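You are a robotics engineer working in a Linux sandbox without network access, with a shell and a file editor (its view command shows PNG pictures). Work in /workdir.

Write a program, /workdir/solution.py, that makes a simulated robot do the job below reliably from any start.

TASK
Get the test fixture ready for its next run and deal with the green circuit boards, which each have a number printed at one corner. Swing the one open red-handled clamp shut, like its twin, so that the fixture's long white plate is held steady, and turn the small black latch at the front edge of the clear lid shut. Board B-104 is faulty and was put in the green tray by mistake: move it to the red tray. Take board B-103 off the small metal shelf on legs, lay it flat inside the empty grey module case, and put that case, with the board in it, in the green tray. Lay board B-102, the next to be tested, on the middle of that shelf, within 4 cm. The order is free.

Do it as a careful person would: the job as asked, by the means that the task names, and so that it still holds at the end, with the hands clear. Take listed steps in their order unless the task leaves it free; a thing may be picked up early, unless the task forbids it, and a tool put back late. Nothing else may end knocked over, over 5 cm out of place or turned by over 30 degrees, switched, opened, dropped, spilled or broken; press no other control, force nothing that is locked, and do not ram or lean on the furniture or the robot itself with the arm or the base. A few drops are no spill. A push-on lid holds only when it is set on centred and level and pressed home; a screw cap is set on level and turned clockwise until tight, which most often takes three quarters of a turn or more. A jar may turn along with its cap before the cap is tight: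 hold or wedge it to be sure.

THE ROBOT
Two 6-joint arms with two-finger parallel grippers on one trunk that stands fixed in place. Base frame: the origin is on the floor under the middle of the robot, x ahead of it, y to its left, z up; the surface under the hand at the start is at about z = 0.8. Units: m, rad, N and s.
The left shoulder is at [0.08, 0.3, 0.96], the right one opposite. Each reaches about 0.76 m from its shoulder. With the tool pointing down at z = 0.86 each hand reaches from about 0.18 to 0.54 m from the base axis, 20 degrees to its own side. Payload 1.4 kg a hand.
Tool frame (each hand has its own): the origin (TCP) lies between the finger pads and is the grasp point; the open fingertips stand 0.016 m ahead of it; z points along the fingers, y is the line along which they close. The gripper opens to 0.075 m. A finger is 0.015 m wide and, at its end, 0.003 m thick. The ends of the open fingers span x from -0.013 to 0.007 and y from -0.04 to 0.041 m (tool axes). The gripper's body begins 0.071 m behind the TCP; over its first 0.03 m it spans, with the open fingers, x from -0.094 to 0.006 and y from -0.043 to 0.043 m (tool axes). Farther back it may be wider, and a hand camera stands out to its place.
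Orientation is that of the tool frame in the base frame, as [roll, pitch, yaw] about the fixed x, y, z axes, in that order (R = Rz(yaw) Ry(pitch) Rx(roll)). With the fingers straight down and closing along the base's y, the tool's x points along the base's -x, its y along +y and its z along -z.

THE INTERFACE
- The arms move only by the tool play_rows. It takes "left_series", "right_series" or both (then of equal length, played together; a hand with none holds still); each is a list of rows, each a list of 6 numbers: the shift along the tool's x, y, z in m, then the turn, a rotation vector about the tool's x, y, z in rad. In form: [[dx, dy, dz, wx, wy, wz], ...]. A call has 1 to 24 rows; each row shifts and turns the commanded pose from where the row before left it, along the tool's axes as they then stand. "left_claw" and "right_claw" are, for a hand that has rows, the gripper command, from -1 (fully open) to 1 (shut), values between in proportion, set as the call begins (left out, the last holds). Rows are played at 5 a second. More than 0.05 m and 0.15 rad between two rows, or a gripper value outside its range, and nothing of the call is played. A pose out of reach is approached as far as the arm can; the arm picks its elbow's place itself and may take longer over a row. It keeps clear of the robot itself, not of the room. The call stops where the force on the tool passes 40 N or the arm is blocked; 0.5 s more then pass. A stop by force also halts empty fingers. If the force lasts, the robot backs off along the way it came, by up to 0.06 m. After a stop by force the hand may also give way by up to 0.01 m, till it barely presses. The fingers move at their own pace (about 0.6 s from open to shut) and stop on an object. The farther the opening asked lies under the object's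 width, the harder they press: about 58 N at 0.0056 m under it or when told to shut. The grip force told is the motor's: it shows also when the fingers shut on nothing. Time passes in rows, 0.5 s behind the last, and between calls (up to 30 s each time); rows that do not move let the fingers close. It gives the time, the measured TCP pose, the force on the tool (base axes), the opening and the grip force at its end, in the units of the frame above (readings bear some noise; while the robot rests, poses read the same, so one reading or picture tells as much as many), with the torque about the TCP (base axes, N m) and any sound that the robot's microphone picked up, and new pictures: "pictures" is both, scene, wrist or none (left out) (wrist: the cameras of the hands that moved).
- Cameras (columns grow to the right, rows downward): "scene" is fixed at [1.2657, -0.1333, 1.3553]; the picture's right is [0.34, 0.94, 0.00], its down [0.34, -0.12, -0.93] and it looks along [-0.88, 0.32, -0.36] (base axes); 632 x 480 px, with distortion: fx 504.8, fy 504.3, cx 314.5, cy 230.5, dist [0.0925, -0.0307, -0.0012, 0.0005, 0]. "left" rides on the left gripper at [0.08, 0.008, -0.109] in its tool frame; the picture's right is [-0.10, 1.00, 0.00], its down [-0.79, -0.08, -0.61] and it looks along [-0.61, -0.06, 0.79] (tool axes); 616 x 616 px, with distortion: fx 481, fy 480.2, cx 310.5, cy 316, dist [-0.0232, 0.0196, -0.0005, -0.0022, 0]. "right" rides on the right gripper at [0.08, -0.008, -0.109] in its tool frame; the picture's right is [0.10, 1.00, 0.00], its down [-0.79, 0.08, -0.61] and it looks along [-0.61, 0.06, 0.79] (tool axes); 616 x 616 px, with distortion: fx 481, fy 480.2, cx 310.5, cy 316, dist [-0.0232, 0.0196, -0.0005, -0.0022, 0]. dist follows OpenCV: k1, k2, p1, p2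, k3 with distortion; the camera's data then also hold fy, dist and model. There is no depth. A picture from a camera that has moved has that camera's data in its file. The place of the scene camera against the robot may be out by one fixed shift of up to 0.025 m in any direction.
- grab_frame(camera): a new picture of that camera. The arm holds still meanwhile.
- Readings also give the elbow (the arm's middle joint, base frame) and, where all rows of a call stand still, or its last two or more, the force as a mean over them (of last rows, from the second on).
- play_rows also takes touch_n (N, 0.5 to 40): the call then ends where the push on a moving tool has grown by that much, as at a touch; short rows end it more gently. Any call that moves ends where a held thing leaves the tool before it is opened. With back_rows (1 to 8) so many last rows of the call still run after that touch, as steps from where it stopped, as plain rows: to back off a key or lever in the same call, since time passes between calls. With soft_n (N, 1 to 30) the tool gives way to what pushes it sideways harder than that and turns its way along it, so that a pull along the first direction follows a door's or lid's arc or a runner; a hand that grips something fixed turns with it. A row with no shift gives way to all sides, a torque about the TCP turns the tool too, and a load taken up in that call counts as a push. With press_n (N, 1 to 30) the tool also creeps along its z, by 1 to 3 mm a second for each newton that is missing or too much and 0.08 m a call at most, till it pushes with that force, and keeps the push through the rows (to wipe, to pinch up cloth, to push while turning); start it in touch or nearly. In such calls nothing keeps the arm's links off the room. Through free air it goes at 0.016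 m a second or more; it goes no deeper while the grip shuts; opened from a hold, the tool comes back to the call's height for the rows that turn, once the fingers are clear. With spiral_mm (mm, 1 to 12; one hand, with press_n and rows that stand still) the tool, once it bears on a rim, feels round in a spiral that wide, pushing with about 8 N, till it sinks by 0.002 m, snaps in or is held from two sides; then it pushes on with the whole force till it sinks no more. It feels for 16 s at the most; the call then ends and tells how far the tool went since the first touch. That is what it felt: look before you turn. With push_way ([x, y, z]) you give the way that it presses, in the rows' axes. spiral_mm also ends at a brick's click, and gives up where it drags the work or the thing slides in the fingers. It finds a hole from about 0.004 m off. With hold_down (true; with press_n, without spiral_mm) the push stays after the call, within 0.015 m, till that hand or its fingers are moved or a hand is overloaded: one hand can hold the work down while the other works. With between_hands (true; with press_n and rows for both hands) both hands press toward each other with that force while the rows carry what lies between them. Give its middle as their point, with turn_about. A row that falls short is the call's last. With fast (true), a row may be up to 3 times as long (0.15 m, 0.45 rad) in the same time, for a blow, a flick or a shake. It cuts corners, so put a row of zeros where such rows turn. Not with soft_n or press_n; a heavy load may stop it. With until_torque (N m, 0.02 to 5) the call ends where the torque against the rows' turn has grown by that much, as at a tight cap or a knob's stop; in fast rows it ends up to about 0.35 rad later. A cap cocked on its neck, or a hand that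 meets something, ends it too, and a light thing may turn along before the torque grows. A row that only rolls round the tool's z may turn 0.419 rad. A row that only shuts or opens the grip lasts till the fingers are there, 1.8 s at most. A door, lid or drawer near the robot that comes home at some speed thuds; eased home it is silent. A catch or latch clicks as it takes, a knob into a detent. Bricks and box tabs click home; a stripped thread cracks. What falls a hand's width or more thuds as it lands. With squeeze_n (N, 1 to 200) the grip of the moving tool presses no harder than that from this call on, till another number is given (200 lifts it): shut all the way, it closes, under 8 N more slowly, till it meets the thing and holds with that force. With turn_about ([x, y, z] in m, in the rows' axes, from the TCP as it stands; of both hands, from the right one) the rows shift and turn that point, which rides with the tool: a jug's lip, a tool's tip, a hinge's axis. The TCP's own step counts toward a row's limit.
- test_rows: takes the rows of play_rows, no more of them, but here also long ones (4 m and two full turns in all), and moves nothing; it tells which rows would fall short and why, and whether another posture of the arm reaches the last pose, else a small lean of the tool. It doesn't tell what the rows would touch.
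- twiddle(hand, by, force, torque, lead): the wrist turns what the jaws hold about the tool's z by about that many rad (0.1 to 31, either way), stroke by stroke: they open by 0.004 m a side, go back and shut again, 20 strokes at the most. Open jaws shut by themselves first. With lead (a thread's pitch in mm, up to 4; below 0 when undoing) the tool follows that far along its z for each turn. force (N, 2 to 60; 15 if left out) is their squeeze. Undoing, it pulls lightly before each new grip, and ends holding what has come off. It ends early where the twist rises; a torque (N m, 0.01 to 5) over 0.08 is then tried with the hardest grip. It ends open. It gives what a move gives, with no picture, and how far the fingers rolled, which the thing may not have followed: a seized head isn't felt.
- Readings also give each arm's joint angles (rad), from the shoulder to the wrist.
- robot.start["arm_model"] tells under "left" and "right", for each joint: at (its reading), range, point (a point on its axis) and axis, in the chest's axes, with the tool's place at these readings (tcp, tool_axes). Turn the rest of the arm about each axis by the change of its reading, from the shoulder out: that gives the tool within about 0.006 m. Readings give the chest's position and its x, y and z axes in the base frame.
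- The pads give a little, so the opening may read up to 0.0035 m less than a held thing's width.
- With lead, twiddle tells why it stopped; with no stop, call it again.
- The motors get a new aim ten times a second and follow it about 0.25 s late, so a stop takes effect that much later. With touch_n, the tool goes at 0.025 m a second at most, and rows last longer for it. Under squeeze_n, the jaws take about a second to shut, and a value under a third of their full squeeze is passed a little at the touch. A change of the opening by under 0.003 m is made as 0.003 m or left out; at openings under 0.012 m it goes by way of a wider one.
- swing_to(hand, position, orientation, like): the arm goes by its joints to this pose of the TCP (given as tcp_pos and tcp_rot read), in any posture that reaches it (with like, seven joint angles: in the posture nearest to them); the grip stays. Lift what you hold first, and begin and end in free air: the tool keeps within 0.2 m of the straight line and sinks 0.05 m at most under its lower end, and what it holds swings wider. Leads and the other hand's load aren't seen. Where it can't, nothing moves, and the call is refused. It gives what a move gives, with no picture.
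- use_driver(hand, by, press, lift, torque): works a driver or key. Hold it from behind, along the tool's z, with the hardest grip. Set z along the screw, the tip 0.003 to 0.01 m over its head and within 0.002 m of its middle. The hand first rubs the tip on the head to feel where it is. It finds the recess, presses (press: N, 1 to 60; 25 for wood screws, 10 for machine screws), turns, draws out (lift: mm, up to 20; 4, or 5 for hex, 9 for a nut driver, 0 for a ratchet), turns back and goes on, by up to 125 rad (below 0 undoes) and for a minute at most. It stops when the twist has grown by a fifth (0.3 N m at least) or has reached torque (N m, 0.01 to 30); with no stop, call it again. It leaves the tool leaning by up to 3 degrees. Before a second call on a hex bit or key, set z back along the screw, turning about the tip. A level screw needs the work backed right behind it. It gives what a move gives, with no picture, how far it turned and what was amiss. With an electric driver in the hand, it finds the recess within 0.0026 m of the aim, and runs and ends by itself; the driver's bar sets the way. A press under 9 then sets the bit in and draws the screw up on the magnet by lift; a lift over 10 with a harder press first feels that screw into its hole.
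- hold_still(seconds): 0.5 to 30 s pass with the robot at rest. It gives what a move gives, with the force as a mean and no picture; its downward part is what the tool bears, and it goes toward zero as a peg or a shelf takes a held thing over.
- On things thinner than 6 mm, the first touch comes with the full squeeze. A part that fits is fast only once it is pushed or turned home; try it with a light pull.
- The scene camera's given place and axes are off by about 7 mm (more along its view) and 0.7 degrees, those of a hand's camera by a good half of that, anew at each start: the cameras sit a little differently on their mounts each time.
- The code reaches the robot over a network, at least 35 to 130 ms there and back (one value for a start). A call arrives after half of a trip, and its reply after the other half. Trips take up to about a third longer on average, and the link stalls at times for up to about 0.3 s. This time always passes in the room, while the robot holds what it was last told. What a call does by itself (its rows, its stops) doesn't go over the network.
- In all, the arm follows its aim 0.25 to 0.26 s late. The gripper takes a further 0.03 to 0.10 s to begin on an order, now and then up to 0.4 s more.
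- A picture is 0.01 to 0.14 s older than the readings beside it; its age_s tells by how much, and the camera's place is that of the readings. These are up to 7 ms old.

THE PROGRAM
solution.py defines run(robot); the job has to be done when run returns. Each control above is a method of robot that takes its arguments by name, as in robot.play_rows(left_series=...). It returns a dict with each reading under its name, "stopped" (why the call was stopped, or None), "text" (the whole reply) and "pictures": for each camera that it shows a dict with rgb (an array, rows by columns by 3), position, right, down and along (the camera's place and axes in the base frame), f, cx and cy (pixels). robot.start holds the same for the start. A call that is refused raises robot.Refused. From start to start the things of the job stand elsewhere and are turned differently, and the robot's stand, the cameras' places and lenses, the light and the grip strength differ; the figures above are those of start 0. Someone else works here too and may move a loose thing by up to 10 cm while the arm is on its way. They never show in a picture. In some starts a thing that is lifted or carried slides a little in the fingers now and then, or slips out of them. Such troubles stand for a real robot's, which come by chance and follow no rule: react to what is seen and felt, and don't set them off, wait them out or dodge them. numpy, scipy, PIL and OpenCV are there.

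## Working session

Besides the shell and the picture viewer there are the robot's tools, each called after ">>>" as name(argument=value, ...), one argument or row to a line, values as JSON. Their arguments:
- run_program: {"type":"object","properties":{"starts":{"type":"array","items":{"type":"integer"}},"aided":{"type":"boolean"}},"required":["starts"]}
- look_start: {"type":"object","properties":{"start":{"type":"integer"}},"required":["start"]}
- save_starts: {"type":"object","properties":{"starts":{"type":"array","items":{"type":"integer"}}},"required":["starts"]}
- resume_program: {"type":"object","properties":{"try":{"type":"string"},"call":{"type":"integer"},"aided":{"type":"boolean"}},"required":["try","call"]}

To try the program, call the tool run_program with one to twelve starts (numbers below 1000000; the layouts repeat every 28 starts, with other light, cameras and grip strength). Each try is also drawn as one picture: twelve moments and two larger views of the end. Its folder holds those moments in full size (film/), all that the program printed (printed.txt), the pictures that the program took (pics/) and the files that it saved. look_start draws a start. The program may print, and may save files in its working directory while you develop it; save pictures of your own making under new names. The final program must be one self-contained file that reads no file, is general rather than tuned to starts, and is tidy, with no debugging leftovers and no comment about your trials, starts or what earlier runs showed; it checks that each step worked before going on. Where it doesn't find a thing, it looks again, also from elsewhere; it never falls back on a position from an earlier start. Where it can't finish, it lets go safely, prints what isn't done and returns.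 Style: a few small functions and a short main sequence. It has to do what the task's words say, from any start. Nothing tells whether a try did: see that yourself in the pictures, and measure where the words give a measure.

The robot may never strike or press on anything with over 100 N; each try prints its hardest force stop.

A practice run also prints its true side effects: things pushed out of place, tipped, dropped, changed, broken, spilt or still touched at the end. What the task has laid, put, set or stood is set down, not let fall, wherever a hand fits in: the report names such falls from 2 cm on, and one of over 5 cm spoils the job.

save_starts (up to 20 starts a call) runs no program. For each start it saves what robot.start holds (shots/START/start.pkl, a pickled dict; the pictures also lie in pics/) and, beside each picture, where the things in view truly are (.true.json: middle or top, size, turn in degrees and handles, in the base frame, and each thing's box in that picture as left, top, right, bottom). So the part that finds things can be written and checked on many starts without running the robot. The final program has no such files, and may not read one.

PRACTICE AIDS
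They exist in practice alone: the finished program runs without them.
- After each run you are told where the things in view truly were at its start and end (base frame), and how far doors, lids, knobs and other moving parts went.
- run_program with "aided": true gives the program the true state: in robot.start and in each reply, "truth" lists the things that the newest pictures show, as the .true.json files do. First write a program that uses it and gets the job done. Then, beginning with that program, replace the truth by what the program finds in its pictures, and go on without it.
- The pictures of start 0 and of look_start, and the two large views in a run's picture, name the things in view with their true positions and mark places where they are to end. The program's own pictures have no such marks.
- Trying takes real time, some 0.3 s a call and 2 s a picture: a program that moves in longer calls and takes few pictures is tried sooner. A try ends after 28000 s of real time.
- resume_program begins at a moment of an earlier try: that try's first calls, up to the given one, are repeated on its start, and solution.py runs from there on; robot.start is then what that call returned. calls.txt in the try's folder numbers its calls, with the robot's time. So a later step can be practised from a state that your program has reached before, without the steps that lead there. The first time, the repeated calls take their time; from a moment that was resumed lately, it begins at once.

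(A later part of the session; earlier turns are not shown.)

```bash
cd /workdir; cat src/p4.py src/p5.py
```

```text
from p3 import *

ROOM = [(-500, 2000, -2000, 2000, 0, 800), (-200, 145, -700, 700, 800, 858), (-30, 90, -50, 50, 800, 1700),
        (0, 125, 240, 360, 800, 1010), (0, 125, -360, -240, 800, 1010)]
UNEXPLORED = [(480, 2000, -2000, 2000, 800, 1000), (0, 2000, -2000, 2000, 800, 900)]
STATION = [(-64, 64, -64, 64, -30, 0), *[(x - 8, x + 8, y - 8, y + 8, -161, 0) for x in (-48, 48) for y in (-48, 48)],
           (85, 400, -640, 218, -161, -81), (100, 300, -414, 108, -161, -31), (82, 120, -259, -149, -81, -11),
           (170, 400, -344, 41, -81, 39), (-88, 33, 129, 211, -161, -137), (-100, 30, 241, 341, -161, -126),
           (-105, -75, 265, 295, -161, -76), (-120, 75, 361, 680, -161, -96), (-105, -55, 395, 445, -161, -71),
           (35, 70, 361, 680, -161, 0), (200, 290, 311, 420, -161, 9), (-50, 150, 680, 850, -161, 200),
           (-345, -205, 535, 850, -161, -135), (-95, 15, -555, -445, -161, -147), (-70, 110, -800, -620, -161, -135)]
LEVER_BOXES = {"clamp": (178, 202, 105, 215, -81, 35), "latch": (62, 94, -304, -256, -81, -15)}
MARGIN = 0.012


def finger_points(gap):
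    """Points (x, y, z in mm, and a radius of zero) on the fingers."""
    return [(x, side * (500 * gap + y), z, 0) for side in (-1, 1) for z in (16, 12, 8, 4, 0, -5, -12, -20, -30, -45)
            for x in np.linspace(6, np.interp(z, (-60, -30, 16), (-94, -40, -6)), 3) for y in (0, np.interp(z, (-60, 16), (25, 3)))]


def hand_spheres(arm, gap):
    """Spheres (x, y, z, radius in mm) that cover the fingers, the gripper and its camera."""
    plate = [(x, y * max(500 * gap + 14, 27), -72, 19) for x in np.linspace(-84, -4, 4) for y in np.linspace(-1, 1, 5)]
    return finger_points(gap) + plate + [(-44, 0, z, 37) for z in (-105, -135, -165)] + [(*1000 * arm.mount[:3, 3], 24), (50, 0, -109, 18), (15, 0, -109, 25)]


def arm_spheres(arm, q, gap):
    """Centres and radii of spheres that cover the arm from the elbow on, at joint readings q."""
    elbow, pitch, wrist, tool = arm.frames(q)
    parts = [(elbow, [(0, 0, z, 48) for z in np.linspace(0, 1000 * arm.length[2], 7)]), (pitch, [(0, 0, 0, 55)]),
             (wrist, [(x, 0, 0, 42) for x in (0, -40, -72)]), (tool, hand_spheres(arm, gap))]
    centres = np.concatenate([apply(frame, np.array(spheres)[:, :3] / 1000) for frame, spheres in parts], -2)
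    return centres, np.concatenate([np.array(spheres)[:, 3] / 1000 for _, spheres in parts])


class Obstacles:
    """Groups of boxes, each group in a frame of its own."""

    def __init__(self, groups):
        self.groups = [(inv(frame), np.array(boxes, np.float32).reshape(-1, 3, 2)) for frame, boxes in groups]

    def distance(self, points):
        """From each point to the nearest box; below zero inside one."""
        nearest = np.full(points.shape[:-1], 1, np.float32)
        for frame, boxes in self.groups:
            local = (frame[:3, :3] @ points.reshape(-1, 3).T + frame[:3, 3:]).astype(np.float32)
            for box in boxes:
                out = np.maximum(box[:, :1] - local, local - box[:, 1:])
                distance = np.sqrt((np.maximum(out, 0) ** 2).sum(0)) + np.minimum(out.max(0), 0)
                nearest = np.minimum(nearest, distance.reshape(nearest.shape))
        return nearest

    def room(self, arm, poses, gap, load=None, spare=0.):
        """How far the arm and its load stay from everything at each tool pose, less a spare for all but the fingers; -1 out of reach."""
        q, reach = arm.solve(poses)
        room, reached = np.full(reach.shape, -1.), reach > -0.003
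        if reached.any():
            centres, radii = arm_spheres(arm, q[reached], gap)
            room[reached] = (self.distance(centres) - radii - spare * (radii > 0)).min(-1)
            if load:
                room[reached] = np.minimum(room[reached], self.distance(apply(poses[reached] @ load.pose, load.shape.ends[:, 0])).min(-1))
        return room


def bearing(arm, point):
    return np.arctan2(point[..., 1] - arm.base[1], point[..., 0] - arm.base[0])


def waypoints(arm, T):
    """Poses drawn back and raised from T; a load stays as level as it is."""
    radial = bearing(arm, T[:3, 3])
    turns = [T, turn(2, radial - np.arctan2(-T[0, 1], T[1, 1])) @ T] + ([] if arm.held else [aim(radial, 0.3), aim(radial, 0.8)])
    return [at(T[:3, 3] + (-back * np.cos(radial), -back * np.sin(radial), up), R)
            for R in turns for back in (-0.06, 0, 0.05, 0.11, 0.2) for up in (0, 0.03, 0.07, 0.13, 0.2)]


def route(arm, goal, obstacles):
    """The legs of a free way to the goal, or None; a load is carried low."""
    def room(poses):
        return obstacles.room(arm, poses, arm.gap, arm.held)

    def free(poses):
        allowed = room(ends) - 0.002 + 0.2 * norm(poses[:, None, :3, 3] - ends[:, :3, 3], axis=2)
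        return (room(poses) > np.clip(allowed.min(1), -0.5, MARGIN)).all()

    ends = np.array([arm.tool(), goal])
    nodes = np.array(waypoints(arm, ends[0]) + waypoints(arm, goal))
    nodes = np.concatenate([ends, nodes[room(nodes) > MARGIN]])
    features = np.c_[nodes[:, :3, 3], 0.05 * arm.solve(nodes)[0]]
    height = (nodes[:, 2, 3] - TABLE) * (10 if arm.held else 0)
    cost, checked = norm(features[:, None] - features, axis=2) * (1 + height[:, None] + height) + 0.05, set()
    for _ in range(600):
        length, after = dijkstra(cost, indices=1, return_predecessors=True)
        if np.isinf(length[0]):
            break
        stops = [0]
        while stops[-1] != 1:
            stops.append(after[stops[-1]])
        for leg in set(zip(stops, stops[1:])) - checked:
            checked.add(leg)
            if not free(arm.between(*nodes[list(leg)], 0.015)):
                cost[leg] = cost[leg[::-1]] = np.inf
        if np.isfinite(cost[stops[:-1], stops[1:]]).all():
            return nodes[stops[1:]]
from p4 import *

SURVEY = [(-15, .16, 1.02, 12), (20, .16, 1.02, 12), (55, .16, 1.02, 12), (55, .2, 1.07, 21), (25, .2, 1.07, 21),
          (-5, .2, 1.07, 21), (0, .22, 1.12, 31), (35, .22, 1.12, 31), (30, .35, 1.18, 40), (0, .35, 1.18, 40)]
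TRAY_FLOOR = shift(z=0.0034)


def polar(arm, inward, r, z, tilt):
    azimuth = -np.sign(arm.base[1]) * inward * DEG
    return at((arm.base[0] + r * np.cos(azimuth), arm.base[1] + r * np.sin(azimuth), z), aim(azimuth, tilt * DEG))


def home(arm):
    return polar(arm, -35, 0.2, 1.03, 15)


def best_view(arm, point, distance, obstacles, aside=0.):
    """The cost of the best tool pose that has the point in clear sight, and that pose."""
    swing, tilt, far = (grid.ravel() for grid in np.meshgrid(np.arange(-90, 91, 15) * DEG, np.arange(0, 61, 10) * DEG, (0.85, 1, 1.2, 1.45)))
    poses = at(point, aim(bearing(arm, point) + swing, tilt)) @ pose(-apply(arm.lens(), np.outer(far * distance, (0, -0.28, 1))))
    sight = (poses @ arm.lens())[:, :3, 3] - point
    cost = 3 * abs(far - 1) + 0.5 * (swing - aside) ** 2 + 2 * tilt ** 2
    clear = obstacles.distance(point + sight[:, None] * np.linspace(0.3, 1, 8)[:, None]).min(1) > 0.025
    cost[~clear | (obstacles.room(arm, poses, arm.gap) < 2 * MARGIN) | (arm.solve(poses)[1] < 0.005)] = np.inf
    return cost.min(), poses[cost.argmin()]


class World:
    """What is known of the things around the robot, and the arms that move among them."""

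    def __init__(self, robot):
        self.arms, self.things = [Arm(robot, side) for side in ("left", "right")], {}
        self.sightings, self.seen, self.busy, self.drift = [], {}, self.arms, np.zeros(3)
        self.pic, self.chance = None, np.random.default_rng(0)

    def station(self):
        """The frame of the fixed things: the shelf's, shifted by what a hand finds at the fixture."""
        return pose(self.drift) @ self.things["shelf"].pose

    def obstacles(self, arm, without=None):
        """All that the arm must keep clear of, while the other arm is at home."""
        other, = (other for other in self.arms if other is not arm)
        fixed = STATION + [box for name, box in LEVER_BOXES.items() if name != without]
        station = (self.station(), fixed) if "shelf" in self.things else (np.eye(4), UNEXPLORED)
        parked = pose(other.base, (0, 0, bearing(other, home(other)[:3, 3]))), [(-130, 290, -70, 70, 40, 400)]
        return Obstacles([(frame, np.divide(boxes, 1000)) for frame, boxes in ((np.eye(4), ROOM), station, parked)]
                         + [(thing.pose, thing.shape.boxes) for name, thing in self.things.items() if name != without])

    def travel(self, arm, goal):
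        """Send the other arm home, then take this one to the goal."""
        for mover, target in [(other, home(other)) for other in self.busy if other is not arm] + [(arm, goal)]:
            legs = route(mover, target, self.obstacles(mover))
            if legs is None:
                raise Trouble("no free way")
            for leg in legs:
                mover.go(leg)
        self.busy = [arm]

    def look_round(self, shifted=0.):
        """A round of pictures by both hands."""
        pics = []
        for arm in self.arms:
            arm.open_to(0.075)
            for inward, *view in SURVEY:
                self.travel(arm, polar(arm, inward + shifted, *view))
                pics.append(arm.picture())
        return pics

    def survey(self, shifted):
        """Calibrate the arms and find the things of the job."""
        pics, things = self.look_round(shifted), {}
        for arm in self.arms:
            arm.find_fingertips([pic for pic in pics if pic.arm is arm])
        sightings = calibrate_on_boards(pics)
        for arm in self.arms[::-1] if sightings else ():
            board = Counter(s.thing for s in sightings).most_common(1)[0][0]
            for aside in (0, -0.7, 0.7)[:max(0, 6 - sum(s.arm is arm for s in sightings))]:
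                cost, view = best_view(arm, board.pose[:3, 3], 0.3, self.obstacles(arm), aside)
                if np.isfinite(cost):
                    self.travel(arm, view)
                    pics.append(arm.picture())
        self.sightings = calibrate_on_boards(pics)
        for name, shape, z in (("shelf", SHELF, SHELF_TOP), ("green tray", GREEN_TRAY, TABLE), ("red tray", RED_TRAY, TABLE), ("case", CASE, TABLE)):
            places = locate(pics, shape, z)
            if not places:
                raise Trouble(f"the {name} was not found")
            things[name] = Thing(shape, shape.nearest_twin(places[0], np.eye(4)))
        things["B-104"], things["B-103"] = Thing(BOARD, things["green tray"].pose @ TRAY_FLOOR), Thing(BOARD, things["shelf"].pose)
        loose = [s.thing.pose for s in self.sightings if not alike(s.thing.pose, things["B-104"].pose, 0.1, 4)]
        if not loose:
            raise Trouble("B-102 was not found")
        self.things = {**things, "B-102": Thing(BOARD, levelled(min(loose, key=lambda T: norm(T[:2, 3])), TABLE))}

    def look(self, arm, wanted=None):
        """Take a picture and learn from it; returns whether it shows the wanted thing, which is also sought around its last place."""
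        self.pic = pic = arm.picture()
        things = list(self.things.values())
        if arm.held and not arm.held.grip.edge_on:
            fit = fit_held(pic)
            note("held", fit, *([] if fit.pose is None else [(arm.lens() @ fit.pose - arm.held.pose)[:3, 3] * 1000]))  #DEV
            arm.held.pose = arm.lens() @ fit.pose if fit.score else arm.held.pose
        fits = {name: (best_fit if name == wanted else fit_near)(pic, thing, things) for name, thing in self.things.items()}
        fits = {name: fit for name, fit in fits.items() if fit.score > 0.4 and fit.share > 0.3 or fit.score and name == wanted}
        self.sightings += [sighting(pic, self.things[name], fit) for name, fit in fits.items()
                           if alike(pic.camera() @ fit.pose, self.things[name].pose, 0.02, 0.1)]
        calibrate(self.sightings, (10, 4, 3))
        self.seen = {name: levelled(pic.camera() @ fit.pose, TABLE if self.things[name].shape.rough else None) for name, fit in fits.items()}
        if wanted in fits and not alike(self.seen[wanted], self.things[wanted].pose, 0.004, 0.04):
            note("MOVED", wanted, (self.seen[wanted] - self.things[wanted].pose)[:3, 3] * 1000)  #DEV
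            self.things[wanted] = Thing(self.things[wanted].shape, self.seen[wanted], 0.003)
            self.sightings.append(sighting(pic, self.things[wanted], fits[wanted]))
        report(self, pic, fits, wanted)  #DEV
        return wanted in fits

    def look_about(self, name):
        """Try for a good look at a thing, at its last place and then round about it."""
        thing = self.things[name]
        for x, y, aside in (0, 0, 0), (0, 0, 0.7), (-.08, 0, 0), (.08, 0, 0), (0, -.1, -0.4), (0, .1, 0.4):
            point, distance = thing.pose[:3, 3] + (x, y, 0), 0.19 + 1.7 * thing.shape.half[0]
            views = {arm: best_view(arm, point, distance, self.obstacles(arm), aside) for arm in self.arms}
            arm = min(views, key=lambda arm: views[arm][0] - 0.3 * (arm in self.busy))
            if np.isfinite(views[arm][0]):
                self.travel(arm, views[arm][1])
                if self.look(arm, name):
                    return True
        return False

    def find(self, name):
        """Get a good look at a thing, searching the whole table if it isn't near its last place."""
        lost = self.things[name]
        if self.look_about(name):
            return
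        others = [thing for thing in self.things.values() if thing is not lost]
        places = locate(self.look_round(self.chance.uniform(-10, 10)), lost.shape, TABLE + 0.002, others)
        for place in [T for T in places if unclaimed(T, lost, others) and alike(levelled(lost.pose, TABLE), T, 0.4, 4)][:2]:
            self.things[name] = Thing(lost.shape, place, 0.003)
            if self.look_about(name):
                return
        self.things[name] = lost
        raise Trouble(f"{name} was not found")
```

```bash
cd /workdir; cat src/p6.py src/p7.py src/p8.py
```

```text
from p5 import *

Grip = namedtuple("Grip", "pose width cost edge_on")
BOARD_GRIPS = [(10, -3, 4, 90, 45.8, 0), (5, 3.2, 4, 0, 58.2, 1)]
CASE_GRIPS = [(64, 0, 3, 0, 26, 0), (-50.6, 0, 6, 90, 3.2, 0.5)]
YAWS = turn(2, np.arange(0, 360, 15) * DEG)
SEATS = shift(z=0.0018) @ YAWS[::12]


@cache
def grips(shape):
    """Ways to hold the shape, from rows of: fingertips' x, y, z (mm), azimuth (degrees), width (mm), cost.

    Leaning far gives reach, but then the camera sees the load edge-on and can't tell its pose.
    """
    def clear(grip):
        fingers = apply(grip.pose, np.array(finger_points(opening(grip)))[:, :3] / 1000)
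        return Obstacles([(np.eye(4), shape.boxes)]).distance(fingers).min() > 0.0017

    return list(filter(clear, [
        Grip(shift(x / 1000, y / 1000, z / 1000 + 0.006 * abs(np.sin(tilt)) + 0.013 * max(tilt - 0.9, 0)) @ aim(azimuth * DEG + flip, tilt) @ shift(z=-0.016),
             width / 1000, cost + (tilt / 0.6) ** 2, tilt > 45 * DEG)
        for x, y, z, azimuth, width, cost in (BOARD_GRIPS if shape is BOARD else CASE_GRIPS)
        for flip in (0, np.pi) for tilt in np.arange(-20, 71, 10) * DEG]))


def walled(support):
    return support not in (None, "shelf")


def opening(grip):
    return grip.width + 0.014


def hover(T):
    return shift(z=0.03) @ T @ shift(z=-0.02)


def effort(arm, poses, gap, obstacles, slack=0.):
    """How awkward each tool pose is, coming from above; infinite where the hand can't get there."""
    reach = np.minimum(arm.solve(poses)[1], arm.solve(hover(poses))[1]) + slack
    cost, fine = np.full(reach.shape, np.inf), reach > 0.003
    fine[fine] = obstacles.room(arm, poses[fine], gap) + slack > 0.001
    room = obstacles.room(arm, hover(poses[fine]), gap) + slack
    cost[fine] = np.where(room > 0.004, 0.02 / reach[fine] + 0.01 / np.clip(room, 0.004, 0.03), np.inf)
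    return cost


def efforts(world, shape, places, without=None):
    """The effort for each arm, grip and place of the shape."""
    return np.array([[effort(arm, places @ grip.pose, opening(grip), obstacles) + grip.cost / 2 for grip in grips(shape)]
                     for arm, obstacles in ((arm, world.obstacles(arm, without)) for arm in world.arms)])


def spots(world, name, shape):
    """Free places to put a thing down for a while: on the table near both arms or, for a board, on the empty shelf."""
    others = [thing for other, thing in world.things.items() if other not in (name, "shelf")]
    taken = Obstacles([(thing.pose, np.c_[thing.shape.boxes.min((0, 2)), thing.shape.boxes.max((0, 2))]) for thing in others]
                      + [(world.station(), np.divide(STATION, 1000))])
    places = np.array([shift(x, y, TABLE) @ yaw for x in np.arange(0.24, 0.45, 0.04) for y in np.arange(-0.32, 0.33, 0.04) for yaw in YAWS[::2]])
    places = list(places[taken.distance(apply(places, shape.ends[:, 0])).min(1) > 0.015])
    if shape is BOARD and all(thing.height < SHELF_TOP - 0.02 for thing in others):
        places += [levelled(world.station()) @ shift(-0.022, y) @ yaw for y in (-0.02, 0.02) for yaw in YAWS[::2]]
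    return np.array(places)


def plan(world, name, support, goals, whim):
    """The arm and grip for the next move of a thing, and the spots to go by if it can't go straight to a goal; whim varies the choice."""
    thing = world.things[name]
    start, end = efforts(world, thing.shape, thing.pose[None])[..., 0], efforts(world, thing.shape, goals, name).min(-1)
    end[:, [grip.edge_on and walled(support) for grip in grips(thing.shape)]] = np.inf
    start, rest = start + whim * world.chance.random(start.shape), end
    if (start + end).min() > 6:
        places = spots(world, name, thing.shape)
        middle = efforts(world, thing.shape, places, name)
        detour = 0.5 + 1.5 * sum(norm(places[:, :3, 3] - T[:3, 3], axis=1) for T in (thing.pose, goals[0]))
        for _ in range(2):
            via = middle + detour + (middle + rest[..., None]).min((0, 1))
            rest = np.minimum(end, via.min(-1))
    best = np.unravel_index((start + rest).argmin(), start.shape)
    plan.dbg = [start[best], rest[best], end[best]]  #DEV
    if np.isinf(start[best] + rest[best]):
        raise Trouble("no grip leads to its goal")
    return world.arms[best[0]], grips(thing.shape)[best[1]], places[via[best] < rest[best] + 0.3] if rest[best] < end[best] else None


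class Load:
    """A thing in the hand, and its pose in the tool's frame."""

    def __init__(self, name, shape, where, grip):
        self.name, self.shape, self.grip = name, shape, grip
        self.pose = self.pinched(where)

    def pinched(self, T):
        """The pose next to T in which the thing sits centred and square between the pads."""
        return pose(*(six(T @ self.grip.pose) * (1, 0, 1, 0, 1, 0)).reshape(2, 3)) @ inv(self.grip.pose)


def grips_well(arm, grip):
    return max(grip.width - 0.0045, 0.0008) < arm.gap < grip.width + 0.002


def lift(arm):
    start = arm.tool()
    arm.follow(np.concatenate([arm.between(start, shift(z=0.02) @ start, 0.007), arm.between(shift(z=0.02) @ start, hover(start), 0.01)]))


def pick(world, arm, name, grip):
    """Take a thing up, from where a last look shows it."""
    arm.open_to(opening(grip))
    world.travel(arm, hover(world.things[name].pose @ grip.pose))
    if not (world.look(arm, name) and alike(hover(world.seen[name] @ grip.pose), arm.tool(), 0.02, 0.2)):
        raise Trouble("it is no longer where it was")
    where = world.seen[name]
    arm.settle(shift(z=0.02) @ where @ grip.pose, 0.002)
    if arm.settle(where @ grip.pose, 0.0015, 2) > 0.005:
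        raise Trouble("the fingers don't get down beside it")
    arm.open_to(0)
    note("gripped", arm.gap * 1000, grip.width * 1000)  #DEV
    if not grips_well(arm, grip):
        arm.open_to(opening(grip))
        raise Trouble("the grip missed")
    arm.held = Load(name, world.things.pop(name).shape, inv(arm.tool()) @ where, grip)
    lift(arm)
    world.look(arm)


def easiest(world, arm, goals):
    """The index of the goal for the held thing that the hand gets to best."""
    poses = goals @ inv(arm.held.pose)
    cost = effort(arm, poses, opening(arm.held.grip), world.obstacles(arm), 0.004)
    if np.isinf(cost.min()):
        raise Trouble("the goal is out of reach with this grip")
    return (cost + 0.1 * norm(arm.solve(poses)[0] - arm.q, axis=1)).argmin()


def sight_past_load(world, arm, support, near):
    """Look at the support from beside the pose near, where the load hides the least of it."""
    def worth(T):
        seen = edges_in_view(world.pic, thing.shape, inv(T @ arm.lens()) @ thing.pose, blockers(world.pic, []))
        return min(seen[lengthwise].mean(), seen[~lengthwise].mean()) - norm((T - near)[:3, 3] * (1, 1, 3))

    thing, steps = world.things[support], (-0.06, -0.03, 0, 0.03, 0.06)
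    lengthwise, poses = np.ptp(thing.shape.ends[..., 0], axis=1) > 0, pose(list(product(steps, steps, (0, 0.03, 0.06)))) @ near
    poses = poses[(world.obstacles(arm).room(arm, poses, arm.gap, arm.held) > MARGIN) & (arm.solve(poses)[1] > 0.003)]
    for view in sorted([near, *poses], key=worth)[::-4][:3]:
        note("vantage", (view - near)[:3, 3] * 1000, worth(view))  #DEV
        world.travel(arm, view)
        if world.look(arm, support):
            return
    raise Trouble(f"the {support} is no longer where it was")


def release(world, arm, z=None):
    held, arm.held = arm.held, None
    world.things[held.name] = Thing(held.shape, levelled(arm.tool() @ held.pose, z), 0.003)
    arm.open_to(opening(held.grip))
    lift(arm)
    world.look(arm, held.name)


def lower(world, arm, target):
    """Lower the load by short steps, which the joints follow best; returns how high above its target it comes to rest."""
    for height in (0.025, 0.02, 0.016, 0.012, 0.006, -0.001):
        if height > 0.015:
            world.look(arm)
        arm.go(shift(z=height) @ target(), 0.006)
        note("lower", height, (arm.tool() - target())[:3, 3] * 1000, six(inv(target()) @ arm.tool())[3:] / DEG)  #DEV
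        above = (arm.tool() - target())[2, 3]
        if above > height + 0.004 and height < 0.015:
            break
    return above


def place(world, arm, support, places):
    """Set the held thing down at one of the places, which are given in its support's frame (None: the base frame)."""
    def goals():
        return levelled(world.things[support].pose) @ places if support else places

    def target():
        return goals()[goal] @ inv(arm.held.pose)

    for _ in range(5):
        goal = easiest(world, arm, goals())
        if walled(support):
            sight_past_load(world, arm, support, hover(target()))
            goal = easiest(world, arm, goals())
        world.travel(arm, hover(target()))
        if lower(world, arm, target) < (0.006 if support == "case" else 0.013):
            return release(world, arm)
        lift(arm)
    raise Trouble("it doesn't go down into its place")


def recover(world):
    """After a trouble: note where a lost load fell, lift the hands clear, and set down what is still held."""
    world.seen = {}
    for arm in world.busy:
        if arm.held and not grips_well(arm, arm.held.grip):
            over_shelf = SHELF.half[0] > abs((inv(world.station()) @ arm.tool() @ arm.held.pose)[:2, 3]).max()
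            release(world, arm, SHELF_TOP if over_shelf else TABLE)
        if world.obstacles(arm).room(arm, arm.tool()[None], arm.gap, arm.held)[0] < MARGIN:
            lift(arm)
        if arm.held:
            world.look(arm)
            place(world, arm, None, spots(world, arm.held.name, arm.held.shape))


def bring(world, name, support, places, tolerance):
    """Bring a thing to one of the places in its support's frame (None: the base frame), unless it is seen there."""
    troubles = 0
    for _ in range(10):
        try:
            if troubles:
                recover(world)
            for wanted in (support, name):
                if wanted and wanted not in world.seen:
                    world.find(wanted)
            goals = world.things[support].pose @ places if support else places
            off = six(inv(goals) @ world.things[name].pose)
            if ((norm(off[:, :2], axis=1) < tolerance) & (abs(off[:, 2]) < 0.004) & (abs(off[:, 5]) < 0.2)).any():
                return True
            arm, grip, between = plan(world, name, support, goals, 0.5 * troubles)
            note("PLAN", name, arm.side, grip.width, np.arccos(-grip.pose[2, 2]) / DEG, between is not None, np.hstack(plan.dbg))  #DEV
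            pick(world, arm, name, grip)
            place(world, arm, *((support, places) if between is None else (None, between)))
        except Trouble as trouble:
            print(f"{name}: {trouble}")
            troubles += 1
    put_down_here(world)
    return False


def put_down_here(world):
    """The last resort for what a hand still holds: lower it until it touches, and let go."""
    for arm in (arm for arm in world.arms if arm.held):
        with suppress(Trouble):
            arm.go(shift(z=TABLE - (arm.tool() @ arm.held.pose)[2, 3]) @ arm.tool(), 0.005, touch_n=12)
        with suppress(Trouble):
            release(world, arm)


def ready_case(world):
    """Move the empty case to where a board goes in well, if it doesn't lie so."""
    with suppress(Trouble):
        world.find("case")
    now = efforts(world, BOARD, world.things["case"].pose @ SEATS).min()
    note("case ease", now)  #DEV
    if now > 1.35:
        places = spots(world, "case", CASE)
        ease = np.min([efforts(world, BOARD, places @ seat, "case")[:, [grip.width < 0.05 for grip in grips(BOARD)]] for seat in SEATS], (0, 1, 2))
        ease += 1.5 * norm(places[:, :3, 3] - world.things["case"].pose[:3, 3], axis=1)
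        bring(world, "case", None, places[ease < ease.min() + 0.15], 0.02)


def fill_case(world):
    return bring(world, "B-103", "case", SEATS, 0.005)


def stow_case(world):
    """Put the case in the green tray, with the board as a part of it on the way."""
    seat = inv(world.things["case"].pose) @ world.things.pop("B-103").pose
    world.things["case"].shape = FULL_CASE
    stowed = bring(world, "case", "green tray", TRAY_FLOOR @ YAWS[[0, 1, 2, 10, 11, 12, 13, 14, 22, 23]] @ shift(-0.006), 0.025)
    world.things["case"].shape, world.things["B-103"] = CASE, Thing(BOARD, world.things["case"].pose @ seat, 0.003)
    return stowed
from p6 import *

Design = namedtuple("Design", "frame open key spheres contact corner surplus lean")
LEVERS = {"clamp": Design(shift(.19, .131, -.061) @ turn(1, -90 * DEG), 58 * DEG, (4, -4, 0, 0),
                          [(55, -10.2, 0, 1), (55, 0.2, 0, 1), (55, -5, -4, 1), (55, -5, 4, 1), (84.3, -5, 0, 8.3)], (76, 3.3, -15), (93, 4), 0.011, 0.055),
          "latch": Design(shift(.0875, -.28, -.021) @ turn(2, np.pi), 90 * DEG, (-0.6, -0.6, -0.6, 1.2),
                          [(x, y, z, 2.2) for x in (-3.6, 20.3) for y in (-.5, .5) for z in (-3.3, 3.3)], (18, 2.7, -5), (23, 5.5), 0, 0.02)}
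CIRCLE = turn(2, np.arange(0, 360, 15) * DEG)[:, :3, 0]
GAP = 0.008


def outline_kernel(points):
    """A filter for the contrast across the hull of points (px from its middle)."""
    mask = cv2.fillConvexPoly(np.zeros((483, 483), np.float32), cv2.convexHull(np.int32(48 * points + 16 * 241)), 1, shift=4)
    mask = cv2.resize(mask, (161, 161), interpolation=cv2.INTER_AREA)
    kernel = mask - cv2.GaussianBlur(mask, (0, 0), 3)
    return 2 * kernel / abs(kernel).sum()


class Lever:
    """A handle that turns about its frame's z axis and is shut at the angle zero."""

    def __init__(self, world, name):
        self.world, self.name, self.design = world, name, LEVERS[name]
        self.angle, self.pushed, self.watcher = self.design.open, False, None

    @property
    def frame(self):
        return self.world.station() @ self.design.frame

    def match(self, pic, slack):
        """Score, angle and shift (camera frame) that lay the grip's outline best on the picture."""
        key = np.clip(pic.rgb / pic.white @ self.design.key[:3] + self.design.key[3], 0, 1).astype(np.float32)
        spheres, found = np.divide(self.design.spheres, 1000), []
        angles, twists = (np.arange(-4 * DEG, self.design.open + 0.1, 2 * DEG), [0]) if self.pushed else ([self.angle], (-0.06, 0, 0.06))
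        for angle, twist in product(angles, twists):
            centres = apply(inv(pic.camera()) @ self.frame @ turn(2, angle), spheres[:, :3])
            middle = centres.mean(0)
            window = cv2.getRectSubPix(key, (301, 301), tuple(pic.project(middle)))
            aside = np.moveaxis(np.mgrid[-70:71, -70:71][::-1], 0, -1) / np.diag(pic.K)[:2] * middle[2]
            for depth in np.linspace(-1.5, 1.5, 13) * slack:
                away = middle / norm(middle) * depth
                rim = pic.project(centres + away + CIRCLE[:, None] * spheres[:, 3:]).reshape(-1, 2) - pic.project(middle)
                score = cv2.matchTemplate(window, outline_kernel(rim @ turn(2, twist)[:2, :2]), cv2.TM_CCORR) - 0.015 * ((aside ** 2).sum(2) + depth ** 2) / slack ** 2
                found.append((score.max(), angle, away + (*aside.reshape(-1, 2)[score.argmax()], 0)))
        return max(found, key=lambda f: f[0])

    def measure(self, arm):
        """Take a picture, and correct the lever's angle and the station's place, as this arm finds it."""
        pic = arm.picture()
        score, angle, offset = self.match(pic, 0.005 if arm is self.watcher else 0.01)
        note("lever", self.name, score, angle / DEG, pic.camera()[:3, :3] @ offset * 1000, lever_truth(self, pic, angle, offset))  #DEV
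        if score < 0.25:
            raise Trouble("it is not to be seen")
        self.world.drift = self.world.drift + pic.camera()[:3, :3] @ offset
        self.angle, self.watcher = max(angle, 0), arm

    def pushing(self, arm, turns, angles, gap=0.):
        """For each orientation and angle: the tool pose with the shut fingers a gap behind the grip, and how flawed (m) the touch is."""
        frames, (x, y, z), (end, top) = self.frame @ turn(2, angles), self.design.contact, self.design.corner
        local, finger = at((0, 0, 0), inv(frames) @ turns[..., None, :, :]), np.array(finger_points(0))[:, :3] - (0, 0, 16)
        points, tip = apply(local, finger), finger[:, 2] == 0
        z = z - points[..., tip, 2].min(-1)
        lead = np.where((points[..., 0] < end - x) & (points[..., 2] < top - z[..., None]) | tip, points[..., 1], np.inf).min(-1)
        poses = frames @ at(np.stack([np.full_like(z, x), y - lead + 1000 * gap, z], -1) / 1000, local) @ shift(z=-0.016)
        short = np.clip(0.004 - arm.solve(poses)[1], 0, self.design.surplus)
        return pose(short[..., None] * self.frame[:3, 2]) @ poses, short + (points[..., tip, 1].min(-1) - lead) / 1000

    def behind(self, arm, turned, angle, gap=GAP):
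        return self.pushing(arm, turned, [angle], gap)[0][0]


def drawn_back(T):
    return T @ shift(-0.015, 0, -0.07)


def plan_push(lever, arms):
    """The arm and orientation that push the lever best, and the angle as far as which they reach."""
    swing, tilt, roll = (grid.ravel() * DEG for grid in np.meshgrid(np.arange(-42, 43, 6), np.arange(30, 97, 6), np.arange(-105, 106, 15)))
    angles, world, options = np.linspace(lever.angle, 0, 6), lever.world, []
    for arm in arms:
        turns = aim(bearing(arm, lever.frame[:3, 3]) + swing, tilt, roll)
        poses, flaw = lever.pushing(arm, turns, np.r_[angles[0], angles], np.r_[GAP, 0 * angles])
        (q, reach), room = arm.solve(poses), world.obstacles(arm, lever.name).room(arm, poses, 0, spare=0.008)
        fine = np.logical_and.accumulate((room > 0.001) & (world.obstacles(arm).room(arm, drawn_back(poses[:, :1]), 0) > MARGIN), 1)
        cost = np.where(fine, 0.03 / (reach + 0.01) + 0.015 / np.minimum(room, 0.02) + 350 * flaw, 25).mean(1)
        cost += 3 * turns[:, :3, 2] @ lever.frame[:3, 2] + 0.2 * norm(q[:, 0] - arm.q, axis=1)
        best = cost.argmin()
        note("push option", arm.side, cost[best], np.array([swing, tilt, roll])[:, best] / DEG, reach[best, [0, 3, 6]] * 1000, np.maximum(room[best, [0, 3, 6]] * 1000, -99), flaw[best, [0, 3, 6]] * 1000)  #DEV
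        options.append((cost[best], arm, turns[best], angles[fine[best, 1:]]))
    _, arm, turned, reached = min(options, key=lambda option: option[0])
    if len(reached) < 2:
        raise Trouble("it is out of reach")
    return arm, turned, reached[-1]


def push(arm, lever, turned, end):
    """Lead the shut fingers along the lever's arc and, at its stop, lean on it; counts a click as two signs that it is home, a firm stop as one."""
    clicks, lean, way = arm.clicks, 0, -lever.frame[:3, 1]
    for T in lever.pushing(arm, turned, np.linspace(lever.angle, end, 2 + int((lever.angle - end) / 0.15)))[0]:
        arm.go(T, 0.006)
        note("stroke", (T - arm.tool())[:3, 3] @ lever.frame[:3, :3] * 1000, arm.clicks - clicks)  #DEV
    for gap in () if end else (-0.004, -0.008, -0.011, *[-0.014] * 6):
        if arm.clicks == clicks and lean < lever.design.lean:
            T = lever.behind(arm, turned, 0, gap)
            arm.go(T, 0.006)
            lean += max((T - arm.tool())[:3, 3] @ way, 0)
            note("lean", (T - arm.tool())[:3, 3] @ lever.frame[:3, :3] * 1000, lean * 1000, LAST['reply'][arm.side + '_wrist_force'] @ lever.frame[:3, :3], arm.clicks - clicks)  #DEV
    arm.settle(lever.behind(arm, turned, end), 0.004)
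    return 2 * (arm.clicks > clicks) + (lean > lever.design.lean)


def shut(world, name):
    """Push a lever until it is heard or felt, and also seen, to be at its stop."""
    lever, signs, done = Lever(world, name), 0, False
    for attempt in range(8):
        try:
            arm = plan_push(lever, world.arms)[0]
            if arm is not lever.watcher:
                grip = apply(lever.frame @ turn(2, lever.angle), np.divide(lever.design.contact, 1000))
                world.travel(arm, best_view(arm, grip, 0.25, world.obstacles(arm), 0.5 * (attempt % 3 - 1) * (attempt > 0))[1])
                lever.measure(arm)
            turned = plan_push(lever, [arm])[1]
            arm.open_to(0)
            world.travel(arm, drawn_back(lever.behind(arm, turned, lever.angle)))
            lever.measure(arm)
            _, turned, end = plan_push(lever, [arm])
            world.travel(arm, drawn_back(lever.behind(arm, turned, lever.angle)))
            arm.settle(lever.behind(arm, turned, lever.angle), 0.002)
            lever.pushed = True
            signs += push(arm, lever, turned, end)
            arm.go(drawn_back(arm.tool()), 0.012)
            lever.measure(arm)
            done = signs >= 2 and lever.angle < 7 * DEG
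        except Trouble as trouble:
            print(f"{name}: {trouble}")
            lever.watcher = None
        if done:
            break
    world.drift = np.zeros(3)
    return done
from p7 import *


def get_bearings(world):
    for shifted in (0, 9, -9, 4):
        try:
            world.survey(shifted)
            note({n: t.pose[:3, 3] * 1000 for n, t in world.things.items()})  #DEV
            return True
        except Trouble as trouble:
            print(trouble)
    return False


def sort_boards(world):
    """See to B-104, B-103 and the case; what is seen to be in its place stays untouched."""
    world.seen = {}
    rejected, filled = bring(world, "B-104", "red tray", TRAY_FLOOR @ YAWS, 0.03), fill_case(world)
    return {"B-104 in the red tray": rejected, "B-103 in the case": filled, "the case in the green tray": rejected and filled and stow_case(world)}


def run(robot):
    world = World(robot)
    if not get_bearings(world):
        return print("Not done: the whole job.")
    ready_case(world)
    sort_boards(world)
    done = {f"the {name} shut": shut(world, name) for name in LEVERS}
    done.update(sort_boards(world))
    done["B-102 on the shelf"] = done["B-103 in the case"] and bring(world, "B-102", "shelf", YAWS, 0.02)
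    with suppress(Trouble):
        world.travel(world.busy[0], home(world.busy[0]))
    print("All done." if all(done.values()) else "Not done: " + ", ".join(step for step in done if not done[step]) + ".")
```

```bash
cd /workdir; ls runs | tail -15; cat /tmp/g.sh; cat dev/log.py; cat dev/sum.py; cat dev/u.py; cat dev/show.py
```

```text
015_start8
016_start0
016_start4
017_start28
017_start36
017_start38
017_start41
017_start45
017_start53
018_start53
018_start61
018_start70
018_start74
018_start75
018_start82
g(){ grep -E "$4" /workdir/runs/$1/notes.txt | sed 's/  */ /g; s/\[ /[/g' | cut -c1-${5:-150} | awk -F'[][]' -v a=$2 -v b=$3 '{n=($2+0>0 && $0 !~ /^>>>/)?$2+0:n} n>=a && n<=b'; }
import pickle, time
LOG = []
np.set_printoptions(precision=1, suppress=True, linewidth=200)
LAST = {}
NOTES = open('notes.txt', 'w')
_print = print


def print(*a, **k):
    _print(*a, **k)
    if 'file' not in k: _print('>>>', *a, file=NOTES)




def note(*a):
    a = [f"{x.score:.2f}/{x.share:.2f}" if isinstance(x, Fit) else f"{x:.3g}" if isinstance(x, float) else x for x in a]
    print(f"[{LAST.get('n', 0)}]", *a, file=NOTES, flush=True)


def true_poses():
    tr = LAST.get('truth') or []
    tr = tr['things'] if isinstance(tr, dict) else tr
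    out = []
    for t in tr:
        n = t['name']
        if n == 'circuit board' and 'yaw' in t: out.append((BOARD, pose(t['centre'][:2] + [t['centre'][2] - .009], [0, 0, t['yaw'] * DEG]), t['tilt']))
        if n == 'grey module case' and 'yaw' in t: out.append((CASE, pose(t['centre'][:2] + [t['centre'][2] - .0073], [0, 0, (t['yaw'] + 90) * DEG]) @ shift(-.0085), t['tilt']))
        if n in ('pass tray', 'reject tray'): out.append((GREEN_TRAY if n[0] == 'p' else RED_TRAY, pose(t['centre'][:2] + [.8], [0, 0, (t['yaw'] + 90) * DEG]), 0))
        if n == 'pick-off shelf': out.append((SHELF, shift(*t['top']) @ shift(y=-.011), 0))
    return out


def versus(shape, T):
    c = [(norm(P[:3, 3] - T[:3, 3]), shape.nearest_twin(P, T), tilt) for s, P, tilt in true_poses() if s is shape or (s is CASE and shape is FULL_CASE)]
    if not c: return ''
    d, P, tilt = min(c, key=lambda c: c[0])
    return f"{(T - P)[:3, 3] * 1000}{six(inv(P) @ levelled(T))[5] / DEG:.1f}" + (f" tilt{tilt}" if tilt else '')


def report(world, pic, fits, wanted):
    arm = pic.arm
    line = [f"{n} {f.score:.2f}/{f.share:.2f}{versus(world.things[n].shape, world.seen[n])}" for n, f in fits.items()]
    if arm.held:
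        T = arm.tool() @ arm.held.pose
        if 'case' in world.things and norm((T - world.things['case'].pose)[:3, 3]) < .1: line.append(f"fused {versus(CASE, world.things['case'].pose)}")
        line.append(f"HELD tilt {np.arccos(min(T[2, 2], 1)) / DEG:.1f} {versus(arm.held.shape, T)}")
    note(f"look#{len(LOG) - 1}", arm.side[0], wanted, '|', ' | '.join(line))
    LOG[-1].update(wanted=wanted, errors=arm.errors, mount=arm.mount, q=arm.q, gap=arm.gap, held=arm.held and (SHAPES.index(arm.held.shape), arm.held.pose),
                   things={n: (SHAPES.index(t.shape), t.pose) for n, t in world.things.items()}, fits={n: tuple(f) for n, f in fits.items()})


SHAPES = [BOARD, CASE, FULL_CASE, SHELF, GREEN_TRAY, RED_TRAY]
_picture = Arm.picture


def picture(self):
    pic = _picture(self)
    LOG[-1].update(errors=self.errors, mount=self.mount, q=self.q, gap=self.gap)
    return pic


Arm.picture = picture


class Spy:
    def __init__(s, robot): s.robot, s.start, s.Refused = robot, robot.start, robot.Refused

    def __getattr__(s, name):
        def call(**k):
            r = getattr(s.robot, name)(**k); LAST['n'] = LAST.get('n', 0) + 1
            if name == 'grab_frame':
                LAST['truth'] = r.get('truth'); d = dict(r['pictures'][k['camera']]); d['rgb'] = cv2.imencode('.png', d['rgb'])[1]
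                LOG.append(dict(side=k['camera'], data=d, truth=r.get('truth'), call=LAST['n']))
            else: LAST['reply'] = r
            if r.get('stopped'): note('STOPPED', r['text'][:400])
            return r
        return call


_run = run


def run(robot):
    t0 = time.time()
    try: _run(Spy(robot))
    finally:
        note('real', time.time() - t0, 'sim', LAST.get('reply', {}).get('time'))
        pickle.dump(dict(log=LOG, start=dict(robot.start)), open('log.pkl', 'wb'))


def lever_true(name):
    tr = LAST.get('truth') or []
    tr = tr['things'] if isinstance(tr, dict) else tr
    return next((t for t in tr if t['name'] == ('lid latch' if name == 'latch' else 'console-side clamp lever')), None)


def lever_truth(lever, pic, angle, offset):
    t = lever_true(lever.name); F = pose(pic.camera()[:3, :3] @ offset) @ lever.frame
    LOG[-1].update(lever=(lever.name, F, angle, lever.frame))
    return f"#{len(LOG) - 1} " + ('' if t is None else f"TRUE {t['now']} err {(F[:3, 3] - t['pivot'] - (0, 0, .049 * (lever.name == 'latch'))) * 1000}")


def sounds():
    r = LAST['reply']
    return [l for l in r['text'].split('\n') if not l.startswith(('left_', 'right_', 'time', 'chest'))]
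"""sum.py run [pattern]: the gist of a run's notes"""
import sys,glob,re
pat=sys.argv[2] if len(sys.argv)>2 else r'PLAN|>>>|MOVED|STOPPED|real'
for f in sorted(glob.glob(f'/workdir/runs/{sys.argv[1]}*/notes.txt')):
    print('==',f.split('/')[-2])
    for l in open(f):
        if re.search(pat,l): print(re.sub(r' +',' ',l.rstrip()).replace('[ ','[')[:int(sys.argv[3]) if len(sys.argv)>3 else 170])
import sys,json,pickle,time,glob; sys.path.insert(0,'/workdir/src'); sys.path.append('/workdir/dev')
from p1 import *
from mont import mont
np.set_printoptions(precision=2,suppress=True,linewidth=200)
def tcp(d,s): return pose(d[s+'_tcp_pos'],Rotation.from_euler('xyz',d[s+'_tcp_rot']).as_rotvec())
def campose(data): return pose(data['position'],Rotation.from_matrix(np.c_[data['right'],data['down'],data['along']]).as_rotvec())
def draw(pic,im=None):
    im=pic.rgb[...,::-1].astype(np.uint8).copy() if im is None else im
    for a,b,w in zip(*pic.dbg,pic.dbgw): cv2.line(im,tuple((a*16).astype(int)),tuple((b*16).astype(int)),(0,int(255*w),255-int(255*w)),1,cv2.LINE_AA,4)
    return im
def things_of(st):
    out=[]
    for c in('scene','left','right'):
        for t in json.load(open(f'/workdir/shots/{st%28}/pics/000_{c}.true.json'))['things']:
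            if not any(t['name']==o['name'] and t.get('centre')==o.get('centre') for o in out): out.append(t)
    return out
def truth_poses(things):
    P={}; g=[t for t in things if t['name']=='pass tray']
    for t in things:
        n=t['name']
        if n=='grey module case': P['case']=pose(t['centre'][:2]+[t['foot_top_z'][0]],[0,0,(t['yaw']+90)*DEG])@shift(-.0085)
        if n in('pass tray','reject tray'): P['green tray' if n[0]=='p' else 'red tray']=pose(t['centre'][:2]+[.8],[0,0,(t['yaw']+90)*DEG])
        if n=='pick-off shelf': P['shelf']=shift(*t['top'])@shift(y=-.011)
        if n=='circuit board':
            z=t['foot_top_z'][0]; P['B-103' if z>.9 else 'B-104' if z>.802 else 'B-102']=pose(t['centre'][:2]+[z],[0,0,t['yaw']*DEG])
    return P
from p2 import *
class Fake:
    def __init__(s,start): s.start=start
def load(st,run='005'):
    D=pickle.load(open(f'/workdir/runs/{run}_start{st}/log.pkl','rb')); arms={s:Arm(Fake(D['start']),s) for s in('left','right')}
    return D,arms
"""show.py run idx... : pictures of a run with the model drawn in"""
from u import *
from p5 import *
SHAPES=[BOARD,CASE,FULL_CASE,SHELF,GREEN_TRAY,RED_TRAY]
def getlog(run):
    return pickle.load(open(glob.glob(f'/workdir/runs/{run}*/log.pkl')[0],'rb'))
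def restore(D,i):
    l=D['log'][i]; a=Arm(Fake(D['start']),l['side']); a.errors,a.mount,a.q,a.gap=l['errors'],l['mount'],l['q'],l['gap']
    if l.get('held'): a.held=Thing(SHAPES[l['held'][0]],l['held'][1])
    d=dict(l['data']); d['rgb']=cv2.imdecode(d['rgb'],1)
    return Picture(d,a),{n:Thing(SHAPES[s],T) for n,(s,T) in l.get('things',{}).items()},l
def wire(im,pic,shape,T,col):
    if T[2,3]<.03: return
    for a,b in pic.project(apply(T,shape.ends.reshape(-1,3))).reshape(-1,2,2):
        if abs(a).max()<2000 and abs(b).max()<2000: cv2.line(im,tuple((a*16).astype(int)),tuple(((a+(b-a)*.4)*16).astype(int)),col,1,cv2.LINE_AA,4)
if __name__=='__main__':
    D=getlog(sys.argv[1]); ims=[]; raw='raw' in sys.argv; idx=[int(i) for i in sys.argv[2:] if i!='raw']
    for i in idx:
        pic,things,l=restore(D,i); im=pic.rgb[...,::-1].astype(np.uint8).copy()
        if not raw:
            for n,t in things.items(): wire(im,pic,t.shape,inv(pic.camera())@t.pose,(0,255,0) if n in l['fits'] else (0,128,255))
            if pic.arm.held: wire(im,pic,pic.arm.held.shape,inv(pic.arm.lens())@pic.arm.held.pose,(255,0,255))
        ims.append(im[:440])
    mont(ims,min(3,len(ims)),labels=idx)
```

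```bash
cd /workdir; cat runs/018_start70/printed.txt | tail -30; grep -n "B-102" runs/018_start70/notes.txt | tail -20 | cut -c1-260
```

```text
B-104: it is no longer where it was
B-103: the goal is out of reach with this grip
B-102: the fingers don't get down beside it
B-102: the fingers don't get down beside it
B-102: the fingers don't get down beside it
B-102: the fingers don't get down beside it
B-102: the fingers don't get down beside it
All done.
219:[287] PLAN B-102 left 0.0582 40 False [2.6 2.  2. ]
220:[289] look#85 l B-102 | green tray 0.66/0.35[ 0.8 -1.7  0. ]-0.1 | B-102 0.66/0.56[-3.8  1.9  0.5]0.6
225:>>> B-102: the fingers don't get down beside it
227:[298] look#87 l B-102 | B-102 0.70/0.63[-4.4  1.1  0.9]0.6 | case 0.60/0.34[-3.5  2.4  0.6]0.2
228:[298] PLAN B-102 left 0.0582 40 False [3.5 2.  2. ]
229:[300] look#88 l B-102 | green tray 0.67/0.36[ 1.8 -1.9  0. ]-0.3 | B-102 0.66/0.53[-3.3  1.7  1. ]0.6
235:>>> B-102: the fingers don't get down beside it
237:[310] look#90 l B-102 | B-102 0.72/0.63[-3.9  1.3  1.3]0.5 | case 0.60/0.31[-3.2  2.3  1.2]-0.0
238:[310] PLAN B-102 left 0.0582 40 False [3.4 2.  2. ]
239:[312] look#91 l B-102 | green tray 0.71/0.36[ 1.8 -4.6  0. ]-0.4 | B-102 0.67/0.56[-3.7  1.2  1.2]0.5
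243:>>> B-102: the fingers don't get down beside it
245:[320] look#93 l B-102 | B-102 0.70/0.63[-4.3  1.   0.9]0.6 | case 0.60/0.35[-3.7  2.1  1. ]0.1
246:[320] PLAN B-102 left 0.0458 10 True [1.1 4.6 inf]
247:[323] look#94 l B-102 | B-102 0.73/0.53[-4.3  0.7 -0.3]0.4
266:[342] look#99 l B-102 | B-102 0.76/0.52[-3.9  1.1  0.4]0.2
268:[346] look#101 l B-102 | B-102 0.67/0.63[-4.5  1.6  1.2]0.2
269:[346] PLAN B-102 left 0.0458 40 False [1.8 1.6 1.6]
270:[348] look#102 l B-102 | B-104 0.72/0.39[-3.1  2.6  0.4]0.5 | B-102 0.69/0.50[-3.5  1.3 -0. ]0.6
298:[377] look#110 l B-102 | B-102 0.68/0.48[-1.8  1.   2.7]0.2
299:[379] look#111 l shelf | shelf 0.67/0.75[-3.8  0.2  0.4]0.2 | B-102 0.72/0.55[-1.8  0.1  0.3]-0.1
```

```bash
cd /workdir; sed -n 205,248p runs/018_start70/notes.txt | cut -c1-220; sed -n 286,300p runs/018_start70/calls.txt | cut -c1-400
```

```text
[270] settle [-0.2 -1.1 16.6] [0.3 0.5 0. ]
[271] settle [-0.2 -1.1 16.6] [0.3 0.5 0. ]
>>> B-102: the fingers don't get down beside it
[274] look#80 l shelf | shelf 0.66/0.75[-2.4  1.   0.3]0.4
[276] look#81 l B-102 | B-102 0.71/0.63[-4.1  1.1  1.2]0.5 | case 0.59/0.32[-3.5  2.4  1.2]-0.0
[276] PLAN B-102 left 0.0582 40 False [2.5 2.  2. ]
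[278] look#82 l B-102 | green tray 0.66/0.36[ 1.8 -2.3  0. ]-0.1 | B-102 0.67/0.56[-2.9  0.3  1. ]0.5
[279] settle [-1.5 -1.9  1.2] [ 0.  -0.7 -0.1]
[280] settle [-0.6 -1.1 -1. ] [-0.  -0.3  0.1]
[281] settle [-0.3 -1.5 15.4] [-0.  -0.5  0.1]
[282] settle [-0.2 -1.3 15.1] [-0.1 -0.4  0.1]
>>> B-102: the fingers don't get down beside it
[285] look#83 l shelf | shelf 0.67/0.75[-3.3  1.4  0.2]0.3
[287] look#84 l B-102 | B-102 0.72/0.63[-3.8  0.6  0.9]0.5 | case 0.59/0.35[-3.2  1.6  1.2]-0.0
[287] PLAN B-102 left 0.0582 40 False [2.6 2.  2. ]
[289] look#85 l B-102 | green tray 0.66/0.35[ 0.8 -1.7  0. ]-0.1 | B-102 0.66/0.56[-3.8  1.9  0.5]0.6
[290] settle [-3.  -2.2  2.7] [ 0.9 -0.3 -0.4]
[291] settle [-0.9  0.6 -0.7] [ 0.4  0.2 -0.1]
[292] settle [ 0.9 -0.7 16.9] [ 0.1 -0.1 -0.2]
[293] settle [ 0.9 -0.7 16.9] [ 0.1 -0.1 -0.2]
>>> B-102: the fingers don't get down beside it
[296] look#86 l shelf | shelf 0.66/0.75[-3.7  0.3 -0.1]0.3
[298] look#87 l B-102 | B-102 0.70/0.63[-4.4  1.1  0.9]0.6 | case 0.60/0.34[-3.5  2.4  0.6]0.2
[298] PLAN B-102 left 0.0582 40 False [3.5 2.  2. ]
[300] look#88 l B-102 | green tray 0.67/0.36[ 1.8 -1.9  0. ]-0.3 | B-102 0.66/0.53[-3.3  1.7  1. ]0.6
[301] settle [0.4 2.5 0.1] [-0.3 -0.1 -0.7]
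[302] settle [-0.9  0.4 -1.8] [-0.1  0.4 -0.1]
[303] settle [ 0.8 -1.1  1.5] [-0.2 -0.2  0.1]
[304] settle [ 2.4 -1.4 16.2] [-0.2 -0.7 -0.1]
[305] settle [ 2.9 -1.  16.2] [-0.3 -0.7 -0.2]
>>> B-102: the fingers don't get down beside it
[308] look#89 l shelf | shelf 0.68/0.75[-3.6  0.5 -0.3]0.3
[310] look#90 l B-102 | B-102 0.72/0.63[-3.9  1.3  1.3]0.5 | case 0.60/0.31[-3.2  2.3  1.2]-0.0
[310] PLAN B-102 left 0.0582 40 False [3.4 2.  2. ]
[312] look#91 l B-102 | green tray 0.71/0.36[ 1.8 -4.6  0. ]-0.4 | B-102 0.67/0.56[-3.7  1.2  1.2]0.5
[313] settle [0.7 1.7 0.1] [-0.1  0.2 -0.5]
[314] settle [ 0.9 -1.4 16.4] [ 0.1 -0.1 -0.2]
[315] settle [ 0.9 -1.4 16.4] [ 0.1 -0.1 -0.2]
>>> B-102: the fingers don't get down beside it
[318] look#92 l shelf | shelf 0.66/0.75[-3.2  1.5 -0.9]0.3
[320] look#93 l B-102 | B-102 0.70/0.63[-4.3  1.   0.9]0.6 | case 0.60/0.35[-3.7  2.1  1. ]0.1
[320] PLAN B-102 left 0.0458 10 True [1.1 4.6 inf]
[323] look#94 l B-102 | B-102 0.73/0.53[-4.3  0.7 -0.3]0.4
[324] settle [-0.5  0.6 -0.7] [ 0.1 -0.   0.1]
286 470.0 s play_rows
287 470.0 s grab_frame
288 473.1 s play_rows
289 473.1 s grab_frame
290 475.5 s play_rows
291 476.9 s play_rows
292 477.8 s play_rows
293 478.6 s play_rows
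294 480.7 s play_rows
295 484.3 s play_rows
296 484.4 s grab_frame
297 488.1 s play_rows
298 488.1 s grab_frame
299 491.3 s play_rows
300 491.3 s grab_frame
```

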